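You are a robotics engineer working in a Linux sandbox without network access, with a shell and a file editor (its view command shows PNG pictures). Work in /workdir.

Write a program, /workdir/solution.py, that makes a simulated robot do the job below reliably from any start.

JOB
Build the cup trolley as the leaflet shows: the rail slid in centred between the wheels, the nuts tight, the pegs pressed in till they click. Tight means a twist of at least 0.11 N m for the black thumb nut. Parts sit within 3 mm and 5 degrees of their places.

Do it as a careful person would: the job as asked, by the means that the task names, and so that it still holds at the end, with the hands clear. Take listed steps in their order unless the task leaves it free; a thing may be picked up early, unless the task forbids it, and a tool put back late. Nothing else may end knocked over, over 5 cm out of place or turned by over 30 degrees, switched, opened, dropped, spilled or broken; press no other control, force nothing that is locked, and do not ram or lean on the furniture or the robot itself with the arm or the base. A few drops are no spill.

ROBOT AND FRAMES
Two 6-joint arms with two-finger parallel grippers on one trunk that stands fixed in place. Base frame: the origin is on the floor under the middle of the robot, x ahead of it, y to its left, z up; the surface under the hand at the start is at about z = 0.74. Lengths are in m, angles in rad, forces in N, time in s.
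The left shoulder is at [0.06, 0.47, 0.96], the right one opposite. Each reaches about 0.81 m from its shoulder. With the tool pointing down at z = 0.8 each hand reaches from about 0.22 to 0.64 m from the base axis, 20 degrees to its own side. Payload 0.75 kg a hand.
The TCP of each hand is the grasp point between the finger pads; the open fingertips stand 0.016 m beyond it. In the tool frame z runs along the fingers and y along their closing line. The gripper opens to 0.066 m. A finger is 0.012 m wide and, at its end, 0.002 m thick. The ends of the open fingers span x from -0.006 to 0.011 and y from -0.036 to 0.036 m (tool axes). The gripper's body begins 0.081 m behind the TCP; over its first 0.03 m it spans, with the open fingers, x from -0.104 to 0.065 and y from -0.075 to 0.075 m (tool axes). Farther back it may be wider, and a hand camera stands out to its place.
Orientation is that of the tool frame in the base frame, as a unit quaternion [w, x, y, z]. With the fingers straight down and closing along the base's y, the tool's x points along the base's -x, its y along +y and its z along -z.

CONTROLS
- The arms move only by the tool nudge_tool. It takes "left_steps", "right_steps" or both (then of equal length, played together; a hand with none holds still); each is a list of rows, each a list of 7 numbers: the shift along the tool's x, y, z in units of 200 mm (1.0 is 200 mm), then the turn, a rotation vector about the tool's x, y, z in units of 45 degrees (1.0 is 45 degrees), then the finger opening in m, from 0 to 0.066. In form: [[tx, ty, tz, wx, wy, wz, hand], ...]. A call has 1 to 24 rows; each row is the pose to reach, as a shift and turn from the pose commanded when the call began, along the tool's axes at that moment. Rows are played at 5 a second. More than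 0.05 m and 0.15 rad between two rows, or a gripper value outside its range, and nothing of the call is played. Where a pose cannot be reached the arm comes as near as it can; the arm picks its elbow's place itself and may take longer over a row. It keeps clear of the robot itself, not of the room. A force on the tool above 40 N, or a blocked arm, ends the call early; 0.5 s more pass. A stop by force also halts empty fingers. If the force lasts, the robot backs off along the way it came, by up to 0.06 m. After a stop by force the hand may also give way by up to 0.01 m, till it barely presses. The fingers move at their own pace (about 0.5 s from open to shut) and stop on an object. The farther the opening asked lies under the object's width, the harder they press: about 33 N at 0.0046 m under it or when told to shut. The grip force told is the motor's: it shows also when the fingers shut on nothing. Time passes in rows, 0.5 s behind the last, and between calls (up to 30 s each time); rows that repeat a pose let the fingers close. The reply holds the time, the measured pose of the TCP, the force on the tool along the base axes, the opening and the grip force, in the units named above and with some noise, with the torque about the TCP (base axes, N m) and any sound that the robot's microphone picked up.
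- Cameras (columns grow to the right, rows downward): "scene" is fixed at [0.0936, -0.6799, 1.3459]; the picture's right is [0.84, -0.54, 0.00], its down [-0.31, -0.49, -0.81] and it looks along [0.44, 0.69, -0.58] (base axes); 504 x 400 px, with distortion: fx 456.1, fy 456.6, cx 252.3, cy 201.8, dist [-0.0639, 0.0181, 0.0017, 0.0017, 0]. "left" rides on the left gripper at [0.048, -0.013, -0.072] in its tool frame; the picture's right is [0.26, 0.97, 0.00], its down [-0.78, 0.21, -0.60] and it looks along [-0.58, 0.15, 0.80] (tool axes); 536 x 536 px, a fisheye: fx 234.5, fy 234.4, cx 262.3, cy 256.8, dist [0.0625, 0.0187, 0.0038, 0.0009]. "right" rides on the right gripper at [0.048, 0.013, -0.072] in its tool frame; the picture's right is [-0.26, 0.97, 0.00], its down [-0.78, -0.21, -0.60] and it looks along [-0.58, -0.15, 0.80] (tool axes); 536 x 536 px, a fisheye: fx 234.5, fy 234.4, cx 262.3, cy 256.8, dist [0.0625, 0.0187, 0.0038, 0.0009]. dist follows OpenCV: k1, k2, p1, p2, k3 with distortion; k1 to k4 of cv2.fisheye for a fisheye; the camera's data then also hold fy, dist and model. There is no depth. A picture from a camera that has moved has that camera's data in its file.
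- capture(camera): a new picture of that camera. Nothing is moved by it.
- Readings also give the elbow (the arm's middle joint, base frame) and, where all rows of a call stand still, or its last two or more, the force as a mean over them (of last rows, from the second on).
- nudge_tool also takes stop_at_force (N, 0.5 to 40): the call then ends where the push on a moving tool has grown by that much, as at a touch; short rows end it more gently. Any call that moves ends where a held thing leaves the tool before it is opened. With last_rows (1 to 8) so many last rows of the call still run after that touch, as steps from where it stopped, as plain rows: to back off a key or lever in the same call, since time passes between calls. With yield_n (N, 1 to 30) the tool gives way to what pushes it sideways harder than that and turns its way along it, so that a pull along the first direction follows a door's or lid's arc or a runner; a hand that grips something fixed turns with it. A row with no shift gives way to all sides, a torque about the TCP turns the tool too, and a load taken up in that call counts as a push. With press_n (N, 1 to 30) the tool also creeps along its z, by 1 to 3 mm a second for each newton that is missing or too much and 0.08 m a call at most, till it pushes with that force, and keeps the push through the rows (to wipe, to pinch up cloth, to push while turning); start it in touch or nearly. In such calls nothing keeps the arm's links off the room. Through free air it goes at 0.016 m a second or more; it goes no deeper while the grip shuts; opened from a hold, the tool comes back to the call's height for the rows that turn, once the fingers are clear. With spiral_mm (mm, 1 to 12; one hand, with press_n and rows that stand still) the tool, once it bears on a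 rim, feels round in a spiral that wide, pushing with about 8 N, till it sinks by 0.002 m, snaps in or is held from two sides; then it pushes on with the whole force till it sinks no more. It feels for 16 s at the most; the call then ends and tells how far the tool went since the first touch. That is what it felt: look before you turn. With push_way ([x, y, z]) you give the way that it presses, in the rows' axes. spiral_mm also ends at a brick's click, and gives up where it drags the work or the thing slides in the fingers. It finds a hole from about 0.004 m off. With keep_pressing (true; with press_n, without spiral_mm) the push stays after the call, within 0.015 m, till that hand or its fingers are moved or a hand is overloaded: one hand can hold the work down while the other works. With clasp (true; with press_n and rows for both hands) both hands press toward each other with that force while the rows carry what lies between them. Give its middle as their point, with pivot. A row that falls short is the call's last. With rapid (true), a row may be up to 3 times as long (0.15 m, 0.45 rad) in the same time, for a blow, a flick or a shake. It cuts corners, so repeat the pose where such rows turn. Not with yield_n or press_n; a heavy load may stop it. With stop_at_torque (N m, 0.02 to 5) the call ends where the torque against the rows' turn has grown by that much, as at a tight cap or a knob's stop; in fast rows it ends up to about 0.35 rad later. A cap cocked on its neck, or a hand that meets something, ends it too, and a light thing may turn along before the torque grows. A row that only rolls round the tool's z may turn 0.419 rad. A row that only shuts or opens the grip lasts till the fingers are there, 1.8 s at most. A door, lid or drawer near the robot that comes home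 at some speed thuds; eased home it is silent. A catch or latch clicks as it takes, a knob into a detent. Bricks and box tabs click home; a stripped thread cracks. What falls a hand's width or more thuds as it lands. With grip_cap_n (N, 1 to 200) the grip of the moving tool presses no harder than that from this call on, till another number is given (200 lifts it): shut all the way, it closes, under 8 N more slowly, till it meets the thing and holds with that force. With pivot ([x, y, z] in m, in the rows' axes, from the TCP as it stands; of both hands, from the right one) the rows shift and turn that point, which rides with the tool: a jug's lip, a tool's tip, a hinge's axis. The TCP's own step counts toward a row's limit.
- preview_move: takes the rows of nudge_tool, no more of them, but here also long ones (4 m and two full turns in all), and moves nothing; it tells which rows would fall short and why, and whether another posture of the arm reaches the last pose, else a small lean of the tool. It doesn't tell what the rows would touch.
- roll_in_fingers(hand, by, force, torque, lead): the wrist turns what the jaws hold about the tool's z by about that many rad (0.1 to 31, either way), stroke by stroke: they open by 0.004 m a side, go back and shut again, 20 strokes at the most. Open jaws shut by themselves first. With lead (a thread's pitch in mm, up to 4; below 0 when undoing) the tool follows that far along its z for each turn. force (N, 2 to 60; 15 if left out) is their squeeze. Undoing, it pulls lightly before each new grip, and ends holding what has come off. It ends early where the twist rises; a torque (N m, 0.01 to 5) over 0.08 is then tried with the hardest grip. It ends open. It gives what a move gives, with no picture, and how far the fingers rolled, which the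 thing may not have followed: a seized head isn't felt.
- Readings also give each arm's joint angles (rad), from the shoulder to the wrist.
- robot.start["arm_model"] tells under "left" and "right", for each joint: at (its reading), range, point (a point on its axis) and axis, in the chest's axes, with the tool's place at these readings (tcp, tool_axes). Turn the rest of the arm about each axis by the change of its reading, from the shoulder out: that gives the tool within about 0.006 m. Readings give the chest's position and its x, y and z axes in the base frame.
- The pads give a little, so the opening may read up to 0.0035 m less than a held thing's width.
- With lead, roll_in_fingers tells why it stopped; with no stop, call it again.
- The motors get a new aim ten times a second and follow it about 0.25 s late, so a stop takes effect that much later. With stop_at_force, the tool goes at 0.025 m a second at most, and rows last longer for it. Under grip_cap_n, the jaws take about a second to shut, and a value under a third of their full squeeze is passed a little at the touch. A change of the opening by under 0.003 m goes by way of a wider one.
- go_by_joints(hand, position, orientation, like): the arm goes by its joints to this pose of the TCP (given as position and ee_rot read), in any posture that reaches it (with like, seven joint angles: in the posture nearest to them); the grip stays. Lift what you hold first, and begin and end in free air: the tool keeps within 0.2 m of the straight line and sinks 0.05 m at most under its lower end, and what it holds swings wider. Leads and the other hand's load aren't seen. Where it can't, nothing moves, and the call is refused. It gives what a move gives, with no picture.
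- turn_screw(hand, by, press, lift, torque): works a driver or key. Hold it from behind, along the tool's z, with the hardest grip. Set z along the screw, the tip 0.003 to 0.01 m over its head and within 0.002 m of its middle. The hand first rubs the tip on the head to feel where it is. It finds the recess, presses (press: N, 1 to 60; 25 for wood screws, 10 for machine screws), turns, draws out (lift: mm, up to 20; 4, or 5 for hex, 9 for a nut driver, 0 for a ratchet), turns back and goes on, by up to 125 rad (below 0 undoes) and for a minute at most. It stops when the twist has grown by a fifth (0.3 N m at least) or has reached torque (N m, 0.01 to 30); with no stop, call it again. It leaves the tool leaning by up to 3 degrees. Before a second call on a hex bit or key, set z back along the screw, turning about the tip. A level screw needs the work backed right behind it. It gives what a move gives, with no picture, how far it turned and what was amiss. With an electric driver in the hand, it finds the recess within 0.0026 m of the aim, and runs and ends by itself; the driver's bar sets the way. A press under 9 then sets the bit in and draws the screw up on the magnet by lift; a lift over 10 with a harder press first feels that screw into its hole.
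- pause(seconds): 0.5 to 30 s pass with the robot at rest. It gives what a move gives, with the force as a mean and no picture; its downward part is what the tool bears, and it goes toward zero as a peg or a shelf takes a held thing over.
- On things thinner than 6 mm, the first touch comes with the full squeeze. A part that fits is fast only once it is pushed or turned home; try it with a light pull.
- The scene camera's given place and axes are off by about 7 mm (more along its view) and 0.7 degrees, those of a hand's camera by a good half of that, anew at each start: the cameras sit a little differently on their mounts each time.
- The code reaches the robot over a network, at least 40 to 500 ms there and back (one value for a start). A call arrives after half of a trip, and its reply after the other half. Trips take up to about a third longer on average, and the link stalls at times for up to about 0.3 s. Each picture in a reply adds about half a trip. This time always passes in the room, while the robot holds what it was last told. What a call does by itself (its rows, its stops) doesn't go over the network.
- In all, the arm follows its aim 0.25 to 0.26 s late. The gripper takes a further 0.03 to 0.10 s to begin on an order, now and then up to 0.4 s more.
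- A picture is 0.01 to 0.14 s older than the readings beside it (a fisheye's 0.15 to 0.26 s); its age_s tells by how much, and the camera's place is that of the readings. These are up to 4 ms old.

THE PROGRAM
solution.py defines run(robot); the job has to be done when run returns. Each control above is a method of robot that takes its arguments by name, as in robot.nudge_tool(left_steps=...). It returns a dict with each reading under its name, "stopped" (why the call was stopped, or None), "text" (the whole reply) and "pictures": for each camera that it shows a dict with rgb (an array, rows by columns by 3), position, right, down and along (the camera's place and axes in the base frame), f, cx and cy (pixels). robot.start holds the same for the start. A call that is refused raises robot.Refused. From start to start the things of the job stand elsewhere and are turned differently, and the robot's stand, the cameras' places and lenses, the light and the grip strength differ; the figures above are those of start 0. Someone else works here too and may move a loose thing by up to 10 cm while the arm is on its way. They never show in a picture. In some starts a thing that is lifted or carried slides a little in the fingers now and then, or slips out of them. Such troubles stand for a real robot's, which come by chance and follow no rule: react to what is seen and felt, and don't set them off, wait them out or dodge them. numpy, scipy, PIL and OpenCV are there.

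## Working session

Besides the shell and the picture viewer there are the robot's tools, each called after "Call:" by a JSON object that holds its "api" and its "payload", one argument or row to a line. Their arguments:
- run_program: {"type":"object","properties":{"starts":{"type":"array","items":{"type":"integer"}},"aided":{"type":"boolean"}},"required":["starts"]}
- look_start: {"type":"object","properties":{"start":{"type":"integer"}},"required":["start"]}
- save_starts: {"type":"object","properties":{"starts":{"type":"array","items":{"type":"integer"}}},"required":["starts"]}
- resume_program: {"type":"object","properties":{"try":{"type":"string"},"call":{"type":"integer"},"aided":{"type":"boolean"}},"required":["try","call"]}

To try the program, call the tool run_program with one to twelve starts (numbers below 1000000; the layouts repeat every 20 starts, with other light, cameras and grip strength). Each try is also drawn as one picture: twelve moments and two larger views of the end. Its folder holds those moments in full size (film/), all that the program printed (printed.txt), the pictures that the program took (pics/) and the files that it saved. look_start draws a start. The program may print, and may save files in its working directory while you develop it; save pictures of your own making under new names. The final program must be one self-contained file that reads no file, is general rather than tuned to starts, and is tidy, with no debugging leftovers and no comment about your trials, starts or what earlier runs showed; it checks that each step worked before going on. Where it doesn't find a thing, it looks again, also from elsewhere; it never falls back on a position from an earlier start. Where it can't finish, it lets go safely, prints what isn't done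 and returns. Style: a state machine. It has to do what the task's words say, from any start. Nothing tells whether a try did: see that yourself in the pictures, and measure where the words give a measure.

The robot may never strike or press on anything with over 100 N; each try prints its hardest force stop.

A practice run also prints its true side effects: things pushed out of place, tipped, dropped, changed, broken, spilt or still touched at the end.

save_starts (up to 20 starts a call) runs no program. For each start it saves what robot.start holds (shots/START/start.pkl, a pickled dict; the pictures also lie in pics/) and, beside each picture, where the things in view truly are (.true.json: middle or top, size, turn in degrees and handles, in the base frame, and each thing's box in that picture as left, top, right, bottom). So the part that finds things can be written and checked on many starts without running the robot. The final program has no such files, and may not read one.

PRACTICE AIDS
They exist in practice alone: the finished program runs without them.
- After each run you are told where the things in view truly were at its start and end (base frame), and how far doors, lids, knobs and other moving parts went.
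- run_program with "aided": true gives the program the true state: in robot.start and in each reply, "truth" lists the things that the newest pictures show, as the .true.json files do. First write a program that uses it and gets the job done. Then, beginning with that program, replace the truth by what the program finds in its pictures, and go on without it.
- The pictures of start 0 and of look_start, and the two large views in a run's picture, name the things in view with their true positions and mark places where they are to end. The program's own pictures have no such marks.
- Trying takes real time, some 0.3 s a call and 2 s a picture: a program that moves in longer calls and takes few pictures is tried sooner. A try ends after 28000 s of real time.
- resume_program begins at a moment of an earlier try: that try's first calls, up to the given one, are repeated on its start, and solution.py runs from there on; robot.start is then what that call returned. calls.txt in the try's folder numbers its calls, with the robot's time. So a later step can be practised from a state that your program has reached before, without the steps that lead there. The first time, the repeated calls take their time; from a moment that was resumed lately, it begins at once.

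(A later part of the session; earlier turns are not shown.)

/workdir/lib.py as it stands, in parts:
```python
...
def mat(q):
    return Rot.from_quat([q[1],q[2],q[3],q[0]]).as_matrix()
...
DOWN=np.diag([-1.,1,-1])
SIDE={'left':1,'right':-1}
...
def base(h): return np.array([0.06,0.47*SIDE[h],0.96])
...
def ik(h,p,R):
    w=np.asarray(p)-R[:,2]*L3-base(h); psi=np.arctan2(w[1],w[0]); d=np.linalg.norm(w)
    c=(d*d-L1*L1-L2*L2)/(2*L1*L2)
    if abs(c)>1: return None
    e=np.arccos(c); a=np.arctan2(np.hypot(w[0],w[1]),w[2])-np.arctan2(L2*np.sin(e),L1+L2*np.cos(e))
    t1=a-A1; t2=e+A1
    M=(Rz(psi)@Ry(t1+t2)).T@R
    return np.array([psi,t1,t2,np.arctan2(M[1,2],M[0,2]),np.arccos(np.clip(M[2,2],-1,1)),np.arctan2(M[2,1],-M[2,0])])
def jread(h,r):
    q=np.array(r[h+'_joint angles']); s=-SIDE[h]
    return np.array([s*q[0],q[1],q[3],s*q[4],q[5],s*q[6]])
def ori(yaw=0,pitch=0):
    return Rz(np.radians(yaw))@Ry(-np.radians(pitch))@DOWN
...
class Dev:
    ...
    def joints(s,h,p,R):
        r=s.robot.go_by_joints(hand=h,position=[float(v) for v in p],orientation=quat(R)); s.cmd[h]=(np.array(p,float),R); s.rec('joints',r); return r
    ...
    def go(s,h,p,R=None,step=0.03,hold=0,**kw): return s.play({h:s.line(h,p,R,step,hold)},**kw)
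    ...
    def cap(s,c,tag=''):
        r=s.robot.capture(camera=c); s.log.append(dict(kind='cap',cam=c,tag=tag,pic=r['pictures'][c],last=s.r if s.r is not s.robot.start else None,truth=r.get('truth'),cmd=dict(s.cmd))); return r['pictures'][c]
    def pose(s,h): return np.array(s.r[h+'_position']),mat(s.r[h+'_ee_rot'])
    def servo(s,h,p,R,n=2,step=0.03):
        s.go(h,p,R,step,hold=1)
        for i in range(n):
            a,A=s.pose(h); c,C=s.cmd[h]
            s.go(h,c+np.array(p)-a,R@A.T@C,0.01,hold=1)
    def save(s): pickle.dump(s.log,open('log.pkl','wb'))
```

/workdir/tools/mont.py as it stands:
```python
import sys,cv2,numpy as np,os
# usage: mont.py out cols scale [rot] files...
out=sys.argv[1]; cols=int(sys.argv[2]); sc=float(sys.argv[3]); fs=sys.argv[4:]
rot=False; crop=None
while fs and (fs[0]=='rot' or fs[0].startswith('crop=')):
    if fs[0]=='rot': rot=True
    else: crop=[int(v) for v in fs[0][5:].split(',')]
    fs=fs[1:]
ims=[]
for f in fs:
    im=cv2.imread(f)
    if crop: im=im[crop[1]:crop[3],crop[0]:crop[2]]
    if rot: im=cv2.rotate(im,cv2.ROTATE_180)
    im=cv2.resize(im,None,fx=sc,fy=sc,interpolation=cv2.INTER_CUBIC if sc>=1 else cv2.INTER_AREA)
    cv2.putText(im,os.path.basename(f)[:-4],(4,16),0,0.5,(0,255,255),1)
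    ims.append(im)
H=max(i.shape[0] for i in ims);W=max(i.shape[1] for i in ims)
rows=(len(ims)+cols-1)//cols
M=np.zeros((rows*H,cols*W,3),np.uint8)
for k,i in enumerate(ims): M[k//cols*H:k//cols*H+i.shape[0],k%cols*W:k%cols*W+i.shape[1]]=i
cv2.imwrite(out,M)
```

Call:
{"api": "run_program", "payload": {
  "starts": [0,1,2,3]
}}

```text
start 0: the program ran to its end; ended at 64 s after 65 calls; force stops 0; side effects: none; picture: runs/004_start0/film.png
truly, at the start (base frame, m): black axle plate middle [0.455, 0.02, 0.768], turned -63.0 degrees; aluminium spacer middle [0.573, -0.302, 0.744], turned 63.0 degrees; white rail wheel middle [0.477, -0.13, 0.748], turned -95.0 degrees; aluminium spacer middle [0.345, -0.047, 0.744], turned -141.0 degrees; white rail wheel middle [0.624, -0.092, 0.748], turned -89.0 degrees; aluminium spacer middle [0.31, -0.085, 0.744], turned -102.0 degrees; white rail wheel middle [0.592, -0.217, 0.748], turned -59.0 degrees; aluminium spacer middle [0.536, -0.094, 0.744], turned -109.0 degrees; white rail wheel middle [0.504, -0.19, 0.748], turned -113.0 degrees; slotted aluminium rail middle [0.328, -0.228, 0.75], turned -78.0 degrees; blue trolley deck middle [0.58, 0.231, 0.752], turned -102.0 degrees; cork cup pad middle [0.581, 0.055, 0.748], turned 52.0 degrees; black thumb nut middle [0.435, 0.347, 0.747], turned -118.0 degrees; black thumb nut middle [0.441, 0.263, 0.747], turned 164.0 degrees; black thumb nut middle [0.474, 0.184, 0.747], turned -32.0 degrees; black thumb nut middle [0.354, 0.077, 0.747], turned -83.0 degrees
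truly, at the end (base frame, m): black axle plate middle [0.455, 0.02, 0.768], turned -63.0 degrees; aluminium spacer middle [0.573, -0.302, 0.744], turned 63.0 degrees; white rail wheel middle [0.477, -0.13, 0.748], turned -95.0 degrees; aluminium spacer middle [0.345, -0.047, 0.744], turned -141.0 degrees; white rail wheel middle [0.624, -0.092, 0.748], turned -89.0 degrees; aluminium spacer middle [0.31, -0.085, 0.744], turned -102.0 degrees; white rail wheel middle [0.592, -0.217, 0.748], turned -59.0 degrees; aluminium spacer middle [0.536, -0.094, 0.744], turned -109.0 degrees; white rail wheel middle [0.504, -0.19, 0.748], turned -113.0 degrees; slotted aluminium rail middle [0.328, -0.228, 0.75], turned -78.0 degrees; blue trolley deck middle [0.58, 0.231, 0.752], turned -102.0 degrees; cork cup pad middle [0.581, 0.055, 0.748], turned 52.0 degrees; black thumb nut middle [0.435, 0.347, 0.747], turned -118.0 degrees; black thumb nut middle [0.441, 0.263, 0.747], turned 164.0 degrees; black thumb nut middle [0.474, 0.184, 0.747], turned -32.0 degrees; black thumb nut middle [0.354, 0.077, 0.747], turned -83.0 degrees

start 1: the program ran to its end; ended at 73 s after 65 calls; force stops 0; side effects: none; picture: runs/004_start1/film.png
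truly, at the start (base frame, m): black axle plate middle [0.55, -0.051, 0.768], turned 23.0 degrees; aluminium spacer middle [0.593, -0.157, 0.744], turned 112.0 degrees; white rail wheel middle [0.515, -0.209, 0.748], turned -87.0 degrees; aluminium spacer middle [0.377, -0.039, 0.744], turned 55.0 degrees; white rail wheel middle [0.544, -0.261, 0.748], turned -90.0 degrees; aluminium spacer middle [0.482, -0.376, 0.744], turned 120.0 degrees; white rail wheel middle [0.596, -0.331, 0.748], turned 67.0 degrees; aluminium spacer middle [0.502, -0.155, 0.744], turned -37.0 degrees; white rail wheel middle [0.601, -0.215, 0.748], turned -77.0 degrees; slotted aluminium rail middle [0.378, -0.294, 0.75], turned -122.0 degrees; blue trolley deck middle [0.56, 0.205, 0.752], turned -101.0 degrees; cork cup pad middle [0.398, 0.036, 0.748], turned -115.0 degrees; black thumb nut middle [0.442, 0.206, 0.747], turned -103.0 degrees; black thumb nut middle [0.548, 0.058, 0.747], turned -70.0 degrees; black thumb nut middle [0.326, 0.059, 0.747], turned -54.0 degrees; black thumb nut middle [0.493, 0.088, 0.747], turned -76.0 degrees
truly, at the end (base frame, m): black axle plate middle [0.55, -0.051, 0.768], turned 23.0 degrees; aluminium spacer middle [0.593, -0.157, 0.744], turned 112.0 degrees; white rail wheel middle [0.515, -0.209, 0.748], turned -87.0 degrees; aluminium spacer middle [0.377, -0.039, 0.744], turned 55.0 degrees; white rail wheel middle [0.544, -0.261, 0.748], turned -90.0 degrees; aluminium spacer middle [0.482, -0.376, 0.744], turned 120.0 degrees; white rail wheel middle [0.596, -0.331, 0.748], turned 67.0 degrees; aluminium spacer middle [0.502, -0.155, 0.744], turned -37.0 degrees; white rail wheel middle [0.601, -0.215, 0.748], turned -77.0 degrees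; slotted aluminium rail middle [0.378, -0.294, 0.75], turned -122.0 degrees; blue trolley deck middle [0.56, 0.205, 0.752], turned -101.0 degrees; cork cup pad middle [0.398, 0.036, 0.748], turned -115.0 degrees; black thumb nut middle [0.442, 0.206, 0.747], turned -103.0 degrees; black thumb nut middle [0.326, 0.059, 0.747], turned -54.0 degrees; black thumb nut middle [0.493, 0.088, 0.747], turned -76.0 degrees; yellow cup peg middle [0.375, 0.237, 0.774], turned -89.0 degrees

start 2: the program ran to its end; ended at 77 s after 65 calls; force stops 0; side effects: none; picture: runs/004_start2/film.png
truly, at the start (base frame, m): black axle plate middle [0.512, -0.041, 0.768], turned -88.0 degrees; aluminium spacer middle [0.412, -0.061, 0.744], turned -152.0 degrees; white rail wheel middle [0.608, -0.068, 0.748], turned -85.0 degrees; aluminium spacer middle [0.519, -0.298, 0.744], turned 60.0 degrees; white rail wheel middle [0.623, -0.129, 0.748], turned -69.0 degrees; aluminium spacer middle [0.386, -0.1, 0.744], turned -79.0 degrees; white rail wheel middle [0.535, -0.229, 0.748], turned -57.0 degrees; aluminium spacer middle [0.662, -0.301, 0.744], turned 94.0 degrees; white rail wheel middle [0.61, -0.224, 0.748], turned -67.0 degrees; slotted aluminium rail middle [0.365, -0.273, 0.75], turned -60.0 degrees; blue trolley deck middle [0.564, 0.225, 0.752], turned 64.0 degrees; cork cup pad middle [0.364, 0.303, 0.748], turned -83.0 degrees; black thumb nut middle [0.432, 0.249, 0.747], turned -102.0 degrees; black thumb nut middle [0.375, 0.096, 0.747], turned -66.0 degrees; black thumb nut middle [0.449, 0.163, 0.747], turned -71.0 degrees; black thumb nut middle [0.452, 0.07, 0.747], turned -70.0 degrees
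truly, at the end (base frame, m): black axle plate middle [0.512, -0.041, 0.768], turned -88.0 degrees; aluminium spacer middle [0.412, -0.061, 0.744], turned -152.0 degrees; white rail wheel middle [0.608, -0.068, 0.748], turned -85.0 degrees; aluminium spacer middle [0.519, -0.298, 0.744], turned 60.0 degrees; white rail wheel middle [0.623, -0.129, 0.748], turned -69.0 degrees; aluminium spacer middle [0.386, -0.1, 0.744], turned -79.0 degrees; white rail wheel middle [0.535, -0.229, 0.748], turned -57.0 degrees; aluminium spacer middle [0.662, -0.301, 0.744], turned 94.0 degrees; white rail wheel middle [0.61, -0.224, 0.748], turned -67.0 degrees; slotted aluminium rail middle [0.365, -0.273, 0.75], turned -60.0 degrees; blue trolley deck middle [0.564, 0.225, 0.752], turned 64.0 degrees; cork cup pad middle [0.364, 0.303, 0.748], turned -83.0 degrees; black thumb nut middle [0.432, 0.249, 0.747], turned -102.0 degrees; black thumb nut middle [0.375, 0.096, 0.747], turned -66.0 degrees; black thumb nut middle [0.449, 0.163, 0.747], turned -71.0 degrees; black thumb nut middle [0.452, 0.07, 0.747], turned -70.0 degrees

start 3: the program ran to its end; ended at 77 s after 65 calls; force stops 0; side effects: none; picture: runs/004_start3/film.png
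truly, at the start (base frame, m): black axle plate middle [0.494, 0.004, 0.768], turned -86.0 degrees; aluminium spacer middle [0.453, -0.111, 0.744], turned 146.0 degrees; white rail wheel middle [0.46, -0.163, 0.748], turned -81.0 degrees; aluminium spacer middle [0.378, -0.321, 0.744], turned -46.0 degrees; white rail wheel middle [0.479, -0.235, 0.748], turned -84.0 degrees; aluminium spacer middle [0.343, -0.227, 0.744], turned 129.0 degrees; white rail wheel middle [0.449, -0.324, 0.748], turned -118.0 degrees; aluminium spacer middle [0.362, 0.028, 0.744], turned -19.0 degrees; white rail wheel middle [0.543, -0.227, 0.748], turned -125.0 degrees; slotted aluminium rail middle [0.389, -0.15, 0.75], turned -93.0 degrees; blue trolley deck middle [0.517, 0.272, 0.752], turned 164.0 degrees; cork cup pad middle [0.267, -0.142, 0.748], turned 49.0 degrees; black thumb nut middle [0.404, 0.236, 0.747], turned -77.0 degrees; black thumb nut middle [0.291, 0.096, 0.747], turned -125.0 degrees; black thumb nut middle [0.299, 0.149, 0.747], turned -129.0 degrees; black thumb nut middle [0.434, 0.118, 0.747], turned -33.0 degrees
truly, at the end (base frame, m): black axle plate middle [0.494, 0.004, 0.768], turned -86.0 degrees; aluminium spacer middle [0.453, -0.111, 0.744], turned 146.0 degrees; white rail wheel middle [0.46, -0.163, 0.748], turned -81.0 degrees; aluminium spacer middle [0.378, -0.321, 0.744], turned -46.0 degrees; white rail wheel middle [0.479, -0.235, 0.748], turned -84.0 degrees; aluminium spacer middle [0.343, -0.227, 0.744], turned 129.0 degrees; white rail wheel middle [0.449, -0.324, 0.748], turned -118.0 degrees; aluminium spacer middle [0.362, 0.028, 0.744], turned -19.0 degrees; white rail wheel middle [0.543, -0.227, 0.748], turned -125.0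 degrees; slotted aluminium rail middle [0.389, -0.15, 0.75], turned -93.0 degrees; blue trolley deck middle [0.517, 0.272, 0.752], turned 164.0 degrees; cork cup pad middle [0.267, -0.142, 0.748], turned 49.0 degrees; black thumb nut middle [0.404, 0.236, 0.747], turned -77.0 degrees; black thumb nut middle [0.291, 0.096, 0.747], turned -125.0 degrees; black thumb nut middle [0.299, 0.149, 0.747], turned -129.0 degrees; black thumb nut middle [0.434, 0.118, 0.747], turned -33.0 degrees
```

```bash
cd /workdir; ls -l --time-style=full-iso runs/*/log.pkl
```

```text
-rw-r--r-- 1 agent agent 147619 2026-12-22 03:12:31.521897247 +0000 runs/004_start0/log.pkl
-rw-r--r-- 1 agent agent 147562 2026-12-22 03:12:39.597821254 +0000 runs/004_start1/log.pkl
-rw-r--r-- 1 agent agent 147804 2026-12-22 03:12:35.353897387 +0000 runs/004_start2/log.pkl
-rw-r--r-- 1 agent agent 147993 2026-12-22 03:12:45.272790866 +0000 runs/004_start3/log.pkl
```

```bash
cd /workdir; python3 -c "import matplotlib; print(matplotlib.__version__)"; pip list 2>/dev/null | head -40; cat > tools/fr.py <<'E'
import sys; sys.path.insert(0,'/workdir')
from lib import *
np.set_printoptions(precision=1,suppress=True,linewidth=200,floatmode='fixed')
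L=pickle.load(open(sys.argv[1],'rb')); h=sys.argv[2]
T0=None
for e in L[2:]:
    r=e['r']; c=ik(h,*e['cmd'][h]); t=ik(h,r[h+'_position'],mat(r[h+'_ee_rot']))
    if T0 is None: T0=c
    print(e['kind'][0],r['clock'],'%5.0f'%((c-T0)[0]*1000),(t-T0)*1000,(t-c)*1000,np.array(r[h+'_wrist_force']))
E
python3 tools/fr.py runs/004_start0/log.pkl right
```

```text
n 3.7     0 [ 7.8  1.8 -3.1 -0.4  9.8  7.9] [ 7.8  1.8 -3.1 -0.4  9.8  7.9] [0.6 1.4 3.6]
n 4.5     5 [6.0 2.9 6.0 2.4 5.3 5.0] [ 1.0  7.9  1.0 -2.6  0.3  0.0] [1.8 1.5 3.5]
n 5.3    10 [11.4  3.1 12.1  3.8  6.2  9.8] [ 1.4 13.1  2.1 -6.2 -3.8 -0.2] [3.6 2.0 1.1]
n 6.1    15 [12.0  2.3 13.6 14.5 10.1 14.0] [-3.0 17.3 -1.4 -0.5 -4.9 -1.0] [3.1 2.6 0.3]
n 6.8    20 [18.5  3.6 14.6 15.9 17.6 20.1] [-1.5 23.6 -5.4 -4.1 -2.4  0.1] [ 3.4  2.6 -0.4]
n 7.6    25 [21.2  2.0 20.6 23.3 26.0 23.7] [-3.8 27.0 -4.4 -1.7  1.0 -1.3] [ 2.8  2.9 -1.2]
n 8.3    30 [26.3  1.4 26.4 28.0 28.0 24.9] [-3.7 31.4 -3.6 -2.0 -2.0 -5.1] [ 6.0  4.0 -1.0]
n 9.1    35 [34.3  1.1 34.8 29.9 29.7 34.0] [-0.7 36.1 -0.2 -5.1 -5.3 -1.0] [ 5.6  4.9 -2.1]
n 9.8    40 [38.9  0.2 38.5 36.3 35.2 36.0] [-1.1 40.2 -1.5 -3.7 -4.8 -4.0] [ 6.8  5.0 -2.7]
n 10.6    45 [40.7 -3.8 44.7 45.8 38.7 42.0] [-4.3 41.2 -0.3  0.8 -6.3 -3.0] [ 7.4  5.4 -3.1]
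n 11.4    50 [44.8 -9.9 53.3 52.3 38.9 45.3] [ -5.2  40.1   3.3   2.3 -11.1  -4.7] [ 7.7  7.4 -2.4]
n 12.1    45 [ 45.9 -11.2  54.6  50.9  40.2  47.1] [ 0.9 33.8  9.6  5.9 -4.8  2.1] [ 0.8  0.4 -3.0]
n 12.9    40 [41.9 -9.4 48.9 44.4 44.2 45.9] [ 1.9 30.6  8.9  4.4  4.2  5.9] [-1.3 -1.2 -2.1]
n 13.7    35 [36.9 -9.8 44.1 39.2 39.8 35.1] [ 1.9 25.2  9.1  4.2  4.8  0.1] [-2.3 -1.1 -2.8]
n 14.5    30 [ 34.1 -11.4  44.0  34.7  28.7  35.9] [ 4.1 18.6 14.0  4.7 -1.3  5.9] [-2.3 -1.2 -0.5]
n 15.2    25 [25.6 -8.9 30.8 34.2 31.1 27.8] [ 0.6 16.1  5.8  9.2  6.1  2.8] [-5.2 -3.9 -0.9]
n 16.0    20 [ 22.4 -10.2  28.7  23.3  27.3  19.0] [ 2.4  9.8  8.7  3.3  7.3 -1.0] [-6.0 -3.8 -0.9]
n 16.7    15 [17.8 -9.9 26.3 15.8 19.4 17.4] [ 2.8  5.1 11.3  0.8  4.4  2.4] [-5.7 -5.7 -0.6]
n 17.5    10 [11.4 -2.7 14.3 15.7 21.5 13.1] [ 1.4  7.3  4.3  5.7 11.5  3.1] [-6.2 -5.5  0.5]
n 18.3     5 [ 8.9 -0.6 12.8  7.0  3.7  6.0] [ 3.9  4.4  7.8  2.0 -1.3  1.0] [-2.4  0.7  1.7]
n 19.1     0 [ 0.5  2.9 12.4  8.4  2.1 -2.9] [ 0.5  2.9 12.4  8.4  2.1 -2.9] [-7.1 -5.0  1.0]
n 19.8    -5 [-1.5  7.1  7.1 -3.9 -0.3 -3.8] [ 3.5  2.1 12.1  1.1  4.7  1.2] [-6.3 -5.8  0.9]
n 20.6   -10 [-7.9 10.5  3.9 -5.1 -7.6 -9.8] [ 2.1  0.5 13.9  4.9  2.4  0.2] [-6.4 -4.6  0.4]
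n 21.3   -15 [ -9.5  17.0  -3.5 -17.4 -10.2  -8.2] [ 5.5  2.0 11.5 -2.4  4.8  6.8] [-6.2 -4.9  1.4]
n 22.1   -20 [-16.7  27.0 -13.2 -17.4 -10.6 -15.5] [3.3 7.0 6.8 2.6 9.4 4.5] [-5.7 -4.9  1.2]
n 22.8   -25 [-21.5  28.5 -16.0 -21.1 -22.5 -24.6] [3.5 3.5 9.0 3.9 2.5 0.4] [-4.6 -2.9  1.6]
n 23.6   -30 [-27.5  31.4 -16.2 -22.8 -23.9 -29.8] [ 2.5  1.4 13.8  7.2  6.1  0.2] [-7.1 -5.8  0.3]
n 24.4   -35 [-31.4  39.3 -27.6 -33.5 -22.7 -31.2] [ 3.6  4.3  7.4  1.5 12.3  3.8] [-7.2 -5.3  1.7]
n 25.4   -40 [-39.4  44.6 -30.6 -30.9 -35.0 -42.2] [ 0.6  4.6  9.4  9.1  5.0 -2.2] [-7.2 -4.8  1.0]
n 26.1   -45 [-41.9  49.7 -35.6 -43.1 -39.0 -43.4] [3.1 4.7 9.4 1.9 6.0 1.6] [-6.4 -4.8  1.1]
n 26.9   -50 [-46.3  57.4 -45.1 -44.4 -38.8 -45.2] [ 3.7  7.4  4.9  5.6 11.2  4.8] [-7.1 -5.0  0.6]
n 27.6   -45 [-47.7  57.9 -45.6 -44.4 -38.9 -46.6] [-2.7 12.9 -0.6  0.6  6.1 -1.6] [ 0.2 -1.0  2.2]
n 28.4   -40 [-42.7  57.9 -40.7 -40.3 -39.0 -41.2] [-2.7 17.9 -0.7 -0.3  1.0 -1.2] [3.5 3.2 1.3]
n 29.1   -35 [-38.3  57.2 -32.7 -37.9 -40.3 -39.7] [-3.3 22.2  2.3 -2.9 -5.3 -4.7] [ 4.5  2.3 -0.1]
n 29.9   -30 [-33.0  56.5 -29.2 -32.2 -36.9 -37.0] [-3.0 26.5  0.8 -2.2 -6.9 -7.0] [5.4 3.9 0.0]
n 30.6   -25 [-27.3  56.7 -24.4 -27.0 -29.9 -25.6] [-2.3 31.7  0.6 -2.0 -4.9 -0.6] [ 5.1  5.4 -2.0]
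n 31.4   -20 [-23.8  56.1 -19.3 -19.7 -26.7 -23.2] [-3.8 36.1  0.7  0.3 -6.7 -3.2] [ 6.5  4.8 -2.6]
n 32.1   -15 [-20.0  55.2 -14.9 -12.8 -17.1 -22.4] [-5.0 40.2  0.1  2.2 -2.1 -7.4] [ 5.2  3.5 -3.4]
n 32.9   -10 [-12.1  53.4  -9.5 -14.5 -16.3 -13.8] [-2.1 43.4  0.5 -4.5 -6.3 -3.8] [ 8.9  6.7 -2.7]
n 33.6    -5 [ -8.7  49.6  -5.9  -6.7 -11.5  -3.8] [-3.7 44.6 -0.9 -1.7 -6.5  1.2] [ 8.1  6.5 -2.8]
n 34.4     0 [  0.6  42.7   3.7  -6.5 -11.2   5.4] [  0.6  42.7   3.7  -6.5 -11.2   5.4] [ 7.7  6.3 -3.2]
p 35.5     0 [ 1.0 42.1  2.8 -5.1 -5.5  5.3] [ 1.0 42.1  2.8 -5.1 -5.5  5.3] [ 4.7  4.7 -3.3]
p 37.0     0 [ 1.2 41.5  2.7 -5.1 -4.8  5.4] [ 1.2 41.5  2.7 -5.1 -4.8  5.4] [ 4.9  3.5 -3.0]
p 39.6     0 [ 1.3 40.4  3.4 -5.1 -4.3  5.5] [ 1.3 40.4  3.4 -5.1 -4.3  5.5] [ 4.3  3.7 -2.8]
p 44.1     0 [ 1.9 37.5  5.0 -5.0 -5.9  4.1] [ 1.9 37.5  5.0 -5.0 -5.9  4.1] [ 3.9  3.6 -2.2]
n 45.0    40 [37.9  1.7 39.5 36.5 32.7 40.9] [-2.1 41.7 -0.5 -3.5 -7.3  0.9] [ 7.9  6.6 -2.9]
n 45.7    40 [38.4  1.1 41.7 38.0 32.5 40.8] [-1.6 41.1  1.7 -2.0 -7.5  0.8] [ 8.0  6.5 -2.7]
n 46.5    40 [38.6  0.8 41.9 38.0 32.7 40.9] [-1.4 40.8  1.9 -2.0 -7.3  0.9] [ 6.0  6.1 -3.9]
n 47.2    42 [38.6 -0.7 44.7 39.5 32.8 40.3] [-3.4 41.3  2.7 -2.5 -9.2 -1.7] [ 7.5  6.5 -3.6]
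n 48.0    44 [40.3 -3.9 45.6 45.8 37.9 41.6] [-3.7 40.1  1.6  1.8 -6.1 -2.4] [ 8.1  6.3 -3.1]
n 48.7    46 [41.4 -5.8 48.0 47.3 38.8 40.0] [-4.6 40.2  2.0  1.3 -7.2 -6.0] [ 7.9  6.7 -2.1]
n 49.5    46 [43.0 -6.7 49.4 47.5 38.2 43.5] [-3.0 39.3  3.4  1.5 -7.8 -2.5] [ 5.9  5.1 -4.3]
n 50.2     0 [ 1.8 -3.3 17.8  6.8  4.2 -0.9] [ 1.8 -3.3 17.8  6.8  4.2 -0.9] [-6.1 -6.4  0.5]
n 51.0     0 [ 1.5 -3.0 16.9  3.8  1.8 -2.0] [ 1.5 -3.0 16.9  3.8  1.8 -2.0] [-6.5 -5.1  0.5]
n 51.7     0 [ 1.4 -2.5 15.7  3.8  2.5 -2.2] [ 1.4 -2.5 15.7  3.8  2.5 -2.2] [-6.4 -5.8  0.8]
n 52.5    -2 [-0.3  1.3 14.5  3.8 -0.1 -3.9] [ 1.7 -0.7 16.5  5.8  1.9 -1.9] [-6.7 -5.1  0.7]
n 53.2    -4 [-2.7  5.0  9.7  5.4 -0.3 -6.9] [ 1.3  1.0 13.7  9.4  3.7 -2.9] [-7.2 -4.9  0.7]
n 54.0    -6 [-3.9  7.7  4.4  2.4 -0.6 -4.9] [ 2.1  1.7 10.4  8.4  5.4  1.1] [-6.5 -5.4  0.7]
n 54.8    -6 [-3.5  8.1  3.8  1.0 -1.9 -3.9] [2.5 2.1 9.8 7.0 4.1 2.1] [-5.5 -3.8  0.9]
p 55.8    -6 [-3.9  8.2  5.0  1.0 -3.2 -4.3] [ 2.1  2.2 11.0  7.0  2.8  1.7] [-3.9 -3.6  1.1]
p 57.4    -6 [-4.2  9.2  3.8  1.0 -3.0 -4.6] [1.8 3.2 9.8 7.0 3.0 1.4] [-3.7 -2.9  1.4]
p 59.9    -6 [-4.9  9.8  1.4  1.0 -1.2 -5.3] [1.1 3.8 7.4 7.0 4.8 0.7] [-3.6 -2.1  0.9]
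p 64.5    -6 [-5.4 11.3  0.1  1.0 -1.4 -5.8] [0.6 5.3 6.1 7.0 4.6 0.2] [-2.5 -1.8  1.0]Traceback (most recent call last):
  File "<string>", line 1, in <module>
    import matplotlib; print(matplotlib.__version__)
    ^^^^^^^^^^^^^^^^^
ModuleNotFoundError: No module named 'matplotlib'
```

```bash
cd /workdir; cat > tools/fr2.py <<'E'
import sys; sys.path.insert(0,'/workdir')
from lib import *
np.set_printoptions(precision=1,suppress=True,linewidth=200,floatmode='fixed')
E={}
for s in range(4):
  L=pickle.load(open(f'runs/004_start{s}/log.pkl','rb'))
  for h in SIDE:
    E[s,h]=np.array([(ik(h,e['r'][h+'_position'],mat(e['r'][h+'_ee_rot']))-ik(h,*e['cmd'][h]))*1000 for e in L[2:]])
    D=np.array([(ik(h,e['r'][h+'_position'],mat(e['r'][h+'_ee_rot']))-jread(h,e['r']))*1000 for e in L[2:]])
    print(s,h,'ik-read',D.mean(0),D.std(0),'down',E[s,h][21:31].mean(0),E[s,h][21:31].std(0),'up',E[s,h][38:41].mean(0))
for j in [0,1,2,4]:
  print(j)
  for k in E: print(k,E[k][18:41,j])
E
python3 tools/fr2.py
```

```text
0 left ik-read [-0.1 -0.2  0.2  0.5 -0.4 -1.0] [0.6 0.8 1.1 1.0 1.5 1.1] down [ 2.9  5.8 10.8  3.1  4.8  3.5] [0.8 2.1 2.3 2.8 2.4 2.3] up [-2.8 45.2  1.4 -4.9 -4.9 -2.1]
0 right ik-read [ 0.0 -0.3  0.3 -0.4 -0.8  1.1] [0.8 0.8 0.9 1.2 1.1 1.1] down [3.1 3.8 9.8 3.5 6.5 2.1] [1.2 2.2 2.8 3.1 3.2 2.6] up [-1.8 43.6  1.1 -4.2 -8.0  0.9]
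1 left ik-read [-0.1 -0.4  0.3  0.5 -0.6 -1.1] [0.7 1.0 1.1 1.0 1.2 1.1] down [ 2.6  7.4 10.4  3.8  3.4  3.4] [0.8 2.2 3.7 2.6 3.3 2.1] up [-3.6 46.5 -2.2 -4.9 -2.7 -3.6]
1 right ik-read [ 0.2 -0.1  0.1 -0.4 -0.3  1.1] [0.7 0.8 1.0 0.9 1.0 1.2] down [ 3.2  3.7 10.8  2.8  6.6  4.1] [1.5 1.4 2.4 2.7 2.5 2.3] up [-3.4 41.7 -1.4 -3.7 -5.1 -2.3]
2 left ik-read [-0.1 -0.6  0.9  0.5 -1.0 -1.3] [0.7 1.0 1.4 0.8 1.5 1.1] down [2.6 6.7 9.8 2.5 4.9 3.5] [1.3 2.1 3.3 2.5 3.7 2.3] up [-0.8 46.0  0.0 -5.8 -3.3 -2.5]
2 right ik-read [ 0.1 -0.5  0.2 -0.5 -0.6  1.1] [0.6 0.7 1.0 0.9 1.1 1.3] down [ 2.0  2.9 14.9  4.3  2.1  1.3] [1.2 1.6 2.8 1.8 4.0 3.6] up [-2.6 42.4 -0.5 -4.1 -9.0 -2.7]
3 left ik-read [-0.2 -0.2  0.2  0.5 -0.4 -1.3] [0.7 1.0 1.6 0.9 1.7 1.0] down [ 1.7  6.5 11.2  4.0  6.7  0.2] [0.7 1.8 3.0 1.6 2.4 2.9] up [-2.8 44.2  0.4 -3.0 -5.8 -1.3]
3 right ik-read [ 0.0 -0.3  0.3 -0.3 -0.5  1.0] [0.8 0.9 1.0 0.9 1.2 1.3] down [ 1.9  2.3 12.5  2.5  3.9  2.4] [1.4 1.3 2.3 3.2 3.3 2.4] up [-1.2 41.9  0.6 -5.2 -6.8 -2.1]
0
(0, 'left') [ 2.9  2.9  1.1  4.1  3.1  1.4  3.2  2.4  3.4  2.3  2.6  2.9  3.9 -1.9  0.3 -3.4 -2.1 -0.4 -1.7 -2.0 -1.7 -2.6 -4.1]
(0, 'right') [ 1.4  3.9  0.5  3.5  2.1  5.5  3.3  3.5  2.5  3.6  0.6  3.1  3.7 -2.7 -2.7 -3.3 -3.0 -2.3 -3.8 -5.0 -2.1 -3.7  0.6]
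(1, 'left') [ 2.2  0.6 -0.1  3.8  2.4  2.2  2.5  2.2  3.5  2.6  0.8  3.4  2.5 -3.2 -4.0 -4.0 -5.1 -2.3 -1.6 -2.7 -3.7 -3.1 -4.1]
(1, 'right') [ 0.5  3.7 -0.3  4.6  2.6  5.3  4.5  1.9  2.0  0.3  2.9  2.9  4.8 -0.3 -0.8 -1.0 -3.0 -3.7 -4.5 -5.8 -2.7 -3.1 -4.5]
(2, 'left') [ 2.5  4.8  3.5  3.1  0.2  2.6  4.4  1.0  2.9  4.5  2.2  3.0  1.8 -3.5 -5.7 -3.4 -2.9 -3.4 -3.0 -1.2 -0.3 -1.4 -0.6]
(2, 'right') [ 2.9  3.8  3.8  1.0  1.1  3.9  3.5  0.9  0.4  2.2  1.3  2.8  3.2 -2.2 -1.8 -2.5 -2.0 -1.9  0.0 -0.0 -2.0 -4.3 -1.5]
(3, 'left') [ 1.6  5.2  3.9  0.8  1.1  0.9  1.2  1.0  2.8  2.2  2.2  2.0  2.4 -2.4 -2.4 -4.5 -2.2 -4.1 -3.0 -2.6 -2.1 -4.2 -2.0]
(3, 'right') [ 2.6  2.7  1.0  3.0  0.3 -0.0  2.8  1.6  2.7  2.4  3.7  3.2 -0.2 -2.3 -1.4  0.0 -0.2 -0.1 -1.1 -2.5 -1.9  0.5 -2.0]
1
(0, 'left') [ 8.0  6.4  3.0  6.0  1.9  6.5  4.1  7.2  7.7  7.2  5.4  8.8  3.0  8.7 14.1 18.6 24.1 27.4 32.5 37.5 43.0 47.4 45.1]
(0, 'right') [ 7.3  4.4  2.9  2.1  0.5  2.0  7.0  3.5  1.4  4.3  4.6  4.7  7.4 12.9 17.9 22.2 26.5 31.7 36.1 40.2 43.4 44.6 42.7]
(1, 'left') [ 7.8  6.7  7.5 11.0  7.5  6.9  9.9  4.7  9.2  8.3  5.5  3.5  7.6 13.3 19.8 23.9 28.6 34.1 38.7 43.0 47.1 46.4 45.9]
(1, 'right') [ 4.0  3.8  2.3  4.3  3.4  3.9  2.2  6.1  3.2  6.4  3.1  2.0  2.9  8.4 13.8 19.1 23.1 28.3 33.1 37.7 38.6 43.0 43.6]
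(2, 'left') [ 7.7  6.7  3.0  3.0 10.5  8.4  5.4  5.6  4.1  7.1  8.0  8.2  7.0 12.1 16.3 21.1 27.0 31.0 35.4 41.8 45.9 48.7 43.3]
(2, 'right') [ 2.9  2.2  4.8  1.5  5.1  3.4  5.9  1.0  3.0  1.8  1.6  2.0  3.8 10.2 13.9 20.1 24.4 29.3 34.3 38.6 43.7 40.7 42.6]
(3, 'left') [ 9.7  3.8  7.0  8.5  8.2  6.7  6.6  6.9  4.7  4.5  6.8  3.3  9.0 13.4 17.9 22.8 28.5 33.2 36.7 42.9 45.0 43.4 44.3]
(3, 'right') [ 2.1  3.6  2.2  0.4  2.8  2.2  2.5  0.0  1.6  4.1  3.8  1.9  3.3  8.7 14.1 19.8 24.6 28.3 33.7 38.6 41.4 43.0 41.2]
2
(0, 'left') [11.7 10.5 14.4  8.3 13.0 10.1 13.5 11.3 11.1  8.8 12.0  6.5 13.7  4.6 -0.5 -3.9 -3.1  1.6  6.2 -0.2  2.1 -2.2  4.2]
(0, 'right') [ 4.3  7.8 12.4 12.1 13.9 11.5  6.8  9.0 13.8  7.4  9.4  9.4  4.9 -0.6 -0.7  2.3  0.8  0.6  0.7  0.1  0.5 -0.9  3.7]
(1, 'left') [10.6 13.5  9.9  3.7  7.8  9.8  7.4 12.0  9.4 10.8 13.0 18.5 11.4  4.9 -0.8 -1.5 -1.1 -6.5  0.6 -2.0 -0.9 -3.6 -1.9]
(1, 'right') [11.3  8.8 12.2 11.3 13.1 10.0 11.6  7.9 11.0  5.8 10.2 14.3 12.7  6.4  1.1 -3.4  1.3  0.3  1.0 -2.9  1.9 -3.4 -2.7]
(2, 'left') [ 6.6  7.6 12.7 15.4  4.1  8.0 10.3 12.0 14.2 11.3  6.8  8.0  7.7  2.7  3.5 -1.0 -4.0 -3.2 -4.8  0.1 -0.1 -3.6  3.8]
(2, 'right') [14.4 12.1 12.8 16.0 12.4 13.7  9.3 14.2 14.3 17.3 19.5 17.8 14.1  6.4  3.1  2.1  0.7  1.2  2.2  0.3 -2.4  1.3 -0.4]
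(3, 'left') [ 7.2 14.5 10.5  7.8  6.8 10.7 13.2 11.1 14.5 13.6 10.3 16.4  7.8  3.5  2.1  1.6 -4.2 -0.5  2.4  1.9 -0.4  1.5 -0.0]
(3, 'right') [11.2 10.7 13.5 15.2  9.2 11.6  9.9 16.2 14.8 11.8 10.8 14.4 11.2  5.4  1.0  2.7  0.8  3.0  0.8  0.2  0.3 -1.6  3.0]
4
(0, 'left') [ 7.7  6.1  2.1  6.6  1.0  7.2  4.3  5.5  4.6  6.6  1.6  8.6  2.2  4.8 -0.2 -0.7  0.8 -4.9 -9.6 -2.0 -6.3 -1.7 -6.7]
(0, 'right') [ 11.5  -1.3   2.1   4.7   2.4   4.8   9.4   2.5   6.1  12.3   5.0   6.0  11.2   6.1   1.0  -5.3  -6.9  -4.9  -6.7  -2.1  -6.3  -6.5 -11.2]
(1, 'left') [ 3.3  1.2  2.1  7.4  4.8  0.1  6.0  1.6  7.7  3.5  3.2 -3.9  4.0 -0.2 -4.5 -5.7 -8.5 -2.2 -8.9 -4.2 -7.4 -2.1  1.5]
(1, 'right') [  5.1   6.7   2.8   7.6   4.7   8.7   3.8   9.4   5.4  10.7   2.5   5.6   7.6   2.1  -1.3  -2.4  -6.7  -1.3  -5.6  -2.4 -10.1  -1.0  -4.2]
(2, 'left') [ 6.1  7.5  1.2  1.0  8.3  7.6  9.1  6.4 -2.1  1.5  7.0  7.8  2.6  1.7 -6.7  0.9  0.3  1.9 -0.3 -2.3 -4.0 -0.1 -5.9]
(2, 'right') [  1.6   5.1   5.2  -1.1   3.6   5.7  10.8  -1.4  -0.3  -2.0  -1.0   1.9   5.4  -1.3  -2.1  -4.5  -7.4  -8.8  -4.0  -2.4  -6.6 -11.9  -8.4]
(3, 'left') [ 7.9  2.0  5.1  7.1 10.6  4.9  4.6  6.0  4.1  6.0  8.9  4.1 10.3  0.9 -4.1 -9.0 -2.4 -4.5 -4.5 -5.3 -5.9 -8.6 -3.0]
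(3, 'right') [ 2.7  6.5  3.0  3.2  9.1  3.5 -0.5 -1.1  1.4  6.9  6.6  2.4  7.6  3.0 -2.7 -7.7 -4.9 -8.4 -9.0 -3.5 -7.0 -4.5 -9.0]
```

```bash
cd /workdir
cat > solution.py <<'E'
import sys; sys.path.insert(0,'/workdir')
from lib import *
def aim(h,p,pitch,dyaw=0,back=0.0):
    b=base(h); yaw=np.degrees(np.arctan2(p[1]-b[1],p[0]-b[0]))+dyaw
    R=ori(yaw,pitch); return np.array(p)-back*R[:,2],R
def run(robot):
    d=Dev(robot)
    for h in SIDE: d.joints(h,d.pose(h)[0],DOWN)
    d.go('left',[0.3,0.42,1.0]); 
    def look(h,p,pitch,dyaw=0,back=0,tag='',hop=True):
        p,R=aim(h,p,pitch,dyaw,back)
        if hop:
            c=d.cmd[h][0]; d.go(h,[c[0],c[1],0.9]); d.go(h,[p[0],p[1],0.9],R)
        d.servo(h,p,R,1); d.cap(h,tag); print(tag,d.pose(h)[0]-p)
    h='right'
    look(h,[0.325,-0.029,0.86],0,0,0,'plate')
    look(h,[0.325,-0.029,0.83],0,-40,0,'plate',False)
    look(h,[0.325,-0.029,0.83],0,40,0,'plate',False)
    look(h,[0.30,-0.07,0.83],-15,0,0,'plate',False)
    look(h,[0.37,-0.05,0.825],20,0,0,'plate',False)
    look(h,[0.385,-0.04,0.80],40,10,0,'stud')
    look(h,[0.415,-0.155,0.775],0,0,0,'wheel')
    look(h,[0.475,-0.135,0.78],35,-20,0,'wheel')
    look(h,[0.36,-0.371,0.77],0,0,0,'spacer')
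    look(h,[0.395,-0.365,0.775],35,0,0,'spacer')
    look(h,[0.28,-0.29,0.785],35,25,0,'railend')
    look(h,[0.54,-0.077,0.79],15,0,0,'cork')
    c=d.cmd[h][0]; d.go(h,[c[0],c[1],0.9]); d.go(h,[0.35,-0.35,0.95],DOWN)
    h='left'
    look(h,[0.518,0.131,0.84],0,0,0,'deck')
    look(h,[0.518,0.131,0.80],0,0,0,'deck',False)
    look(h,[0.50,0.15,0.79],30,0,0,'deck',False)
    look(h,[0.395,0.239,0.86],0,0,0,'nut')
    look(h,[0.33,0.2,0.86],0,0,0,'pegs')
    d.cap('scene')
    d.save()
E
python3 tools/mont.py v/a.png 2 1.5 shots/18/pics/000_scene.png shots/19/pics/000_scene.png shots/18/pics/000_left.png shots/18/pics/000_right.png
```

```text
(no output)
```

View /workdir/v/a.png

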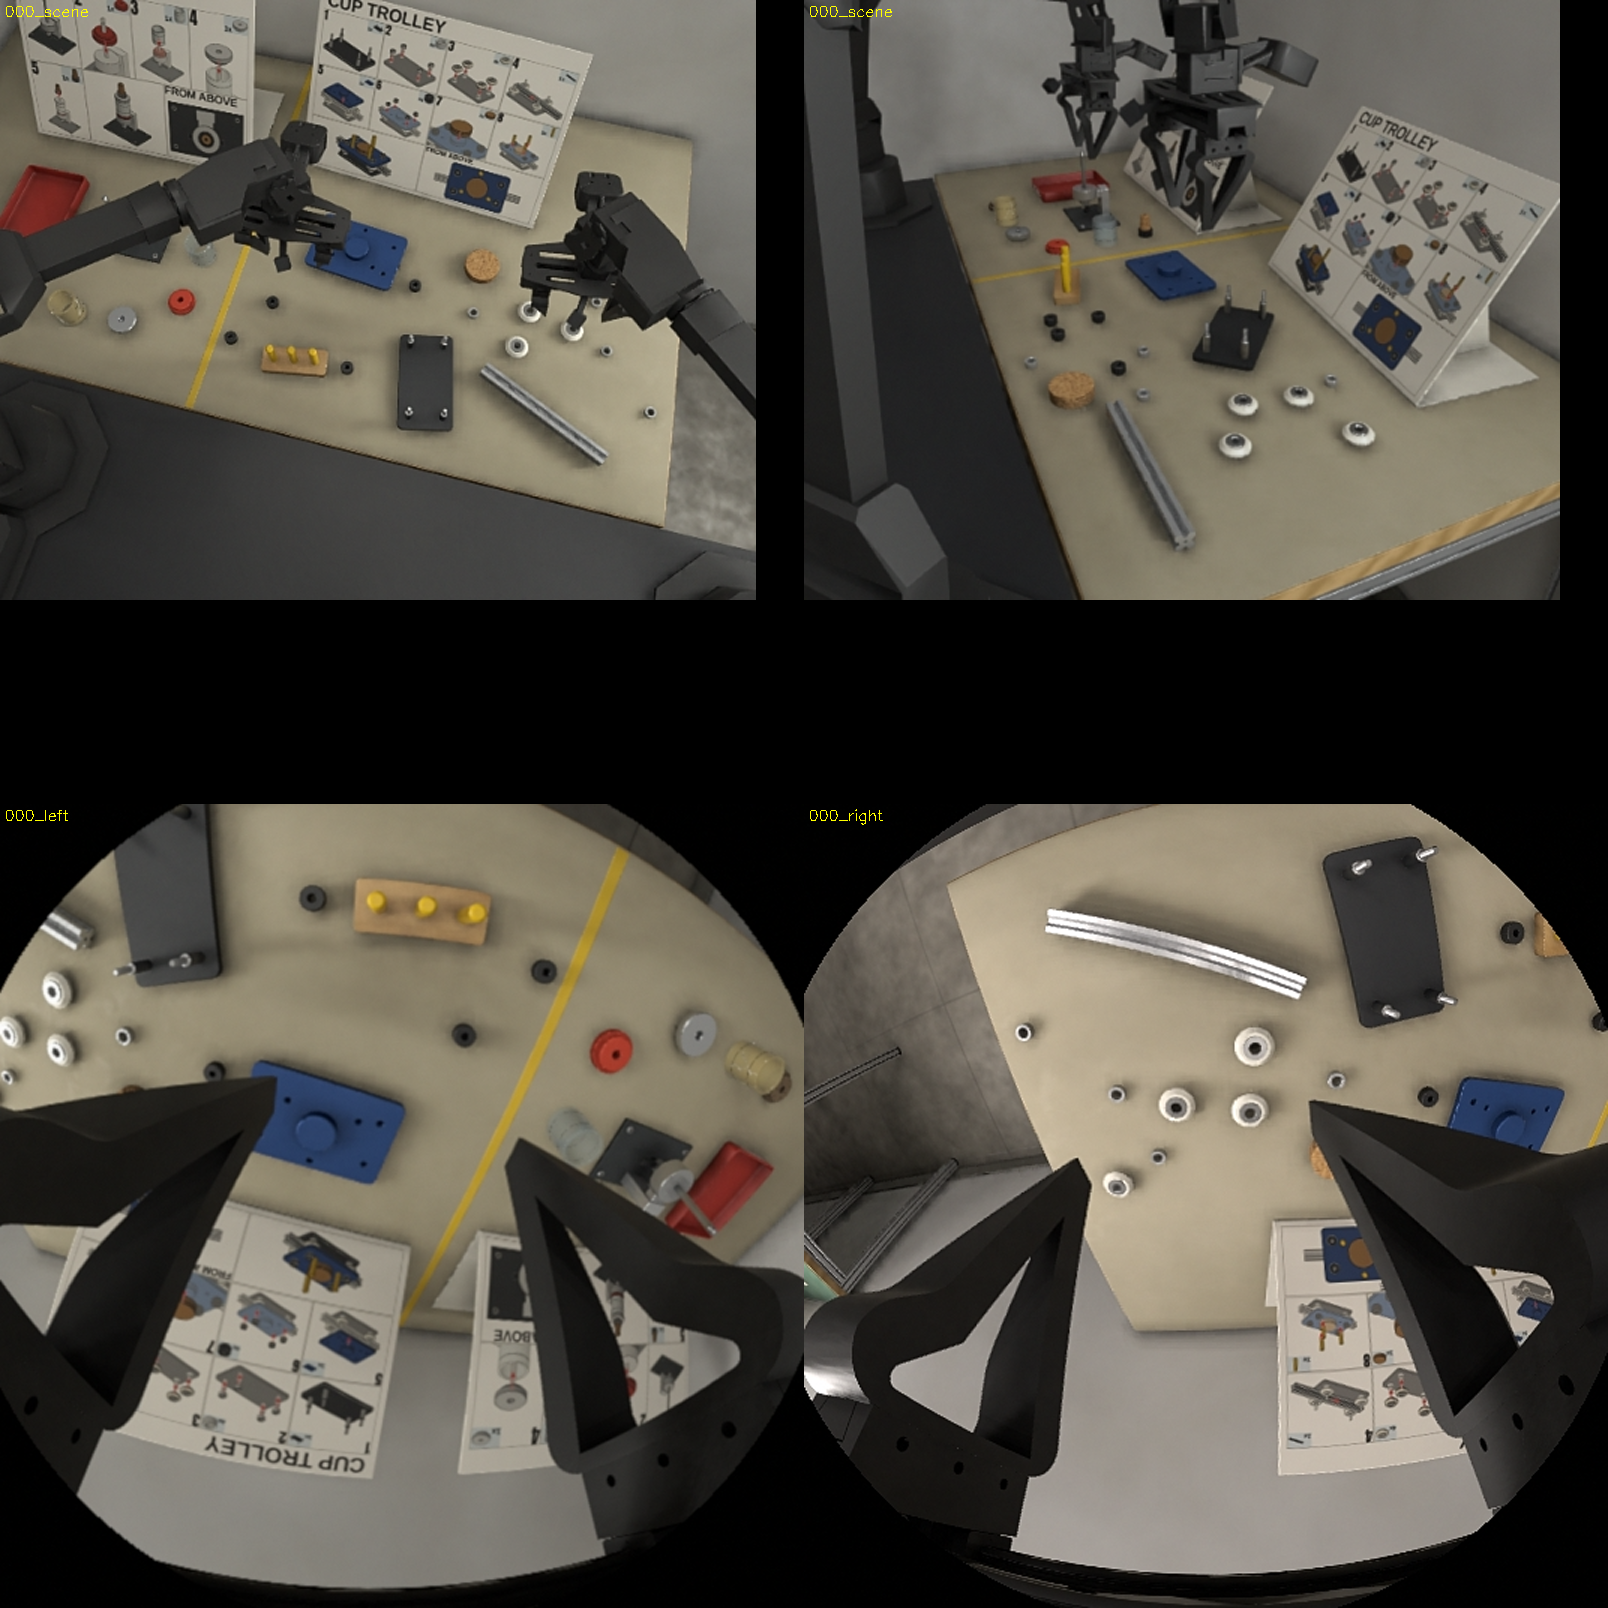

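Call:
{"api": "run_program", "payload": {
  "starts": [18],
  "aided": true
}}

```text
start 18: the program ran to its end; ended at 91 s after 79 calls; force stops 0; side effects: none; picture: runs/005_start18/film.png
truly, at the start (base frame, m): black axle plate middle [0.325, -0.029, 0.768], turned -169.0 degrees; aluminium spacer middle [0.36, -0.371, 0.744], turned -88.0 degrees; white rail wheel middle [0.415, -0.155, 0.748], turned -106.0 degrees; aluminium spacer middle [0.522, -0.269, 0.744], turned 62.0 degrees; white rail wheel middle [0.463, -0.236, 0.748], turned -66.0 degrees; aluminium spacer middle [0.443, -0.295, 0.744], turned -126.0 degrees; white rail wheel middle [0.552, -0.325, 0.748], turned -94.0 degrees; aluminium spacer middle [0.456, -0.078, 0.744], turned -31.0 degrees; white rail wheel middle [0.479, -0.165, 0.748], turned -63.0 degrees; slotted aluminium rail middle [0.318, -0.21, 0.75], turned -116.0 degrees; blue trolley deck middle [0.518, 0.131, 0.752], turned -96.0 degrees; cork cup pad middle [0.54, -0.077, 0.748], turned 56.0 degrees; black thumb nut middle [0.321, 0.285, 0.747], turned -68.0 degrees; black thumb nut middle [0.395, 0.239, 0.747], turned -82.0 degrees; black thumb nut middle [0.317, 0.094, 0.747], turned -107.0 degrees; black thumb nut middle [0.479, 0.023, 0.747], turned -156.0 degrees
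truly, at the end (base frame, m): black axle plate middle [0.325, -0.029, 0.768], turned -169.0 degrees; aluminium spacer middle [0.36, -0.371, 0.744], turned -88.0 degrees; white rail wheel middle [0.415, -0.155, 0.748], turned -106.0 degrees; aluminium spacer middle [0.522, -0.269, 0.744], turned 62.0 degrees; white rail wheel middle [0.463, -0.236, 0.748], turned -66.0 degrees; aluminium spacer middle [0.443, -0.295, 0.744], turned -126.0 degrees; white rail wheel middle [0.552, -0.325, 0.748], turned -94.0 degrees; aluminium spacer middle [0.456, -0.078, 0.744], turned -31.0 degrees; white rail wheel middle [0.479, -0.165, 0.748], turned -63.0 degrees; slotted aluminium rail middle [0.318, -0.21, 0.75], turned -116.0 degrees; blue trolley deck middle [0.517, 0.131, 0.752], turned -97.0 degrees; cork cup pad middle [0.54, -0.077, 0.748], turned 56.0 degrees; black thumb nut middle [0.321, 0.285, 0.747], turned -68.0 degrees; black thumb nut middle [0.395, 0.239, 0.747], turned -82.0 degrees; black thumb nut middle [0.317, 0.094, 0.747], turned -107.0 degrees; black thumb nut middle [0.479, 0.023, 0.747], turned -156.0 degrees
plate [-0.0003 -0.0013 -0.0039]
plate [-0.001  -0.001  -0.0051]
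plate [-0.0016 -0.0018 -0.0064]
plate [-0.0019 -0.0021 -0.0046]
plate [ 0.0003  0.0005 -0.0006]
stud [-0.0002 -0.0006 -0.0024]
wheel [-0.0005 -0.0008 -0.003 ]
wheel [-0.0013 -0.0003 -0.0043]
spacer [-1.0e-04 -5.0e-04 -1.1e-03]
spacer [-0.0021 -0.0011 -0.0016]
railend [-0.0006  0.0002 -0.0019]
cork [-0.0025 -0.0018 -0.0065]
deck [-0.0008  0.0013 -0.0041]
deck [-0.0017  0.0018 -0.0043]
deck [-0.0029  0.0015 -0.0072]
nut [-1.2e-03 -1.0e-04 -2.3e-03]
pegs [ 0.      0.0006 -0.0024]
```

```bash
cd /workdir; P=runs/005_start18/pics; F=($(ls $P/*.png | tail -n +4)); echo ${F[@]##*/}; python3 tools/mont.py v/a.png 3 1 ${F[@]:0:9};  python3 tools/mont.py v/b.png 3 1 ${F[@]:9:9}
```

```text
009_right.png 013_right.png 016_right.png 020_right.png 023_right.png 029_right.png 035_right.png 041_right.png 048_right.png 054_right.png 060_right.png 066_right.png 075_left.png 078_left.png 082_left.png 087_left.png 093_left.png 094_scene.png
```

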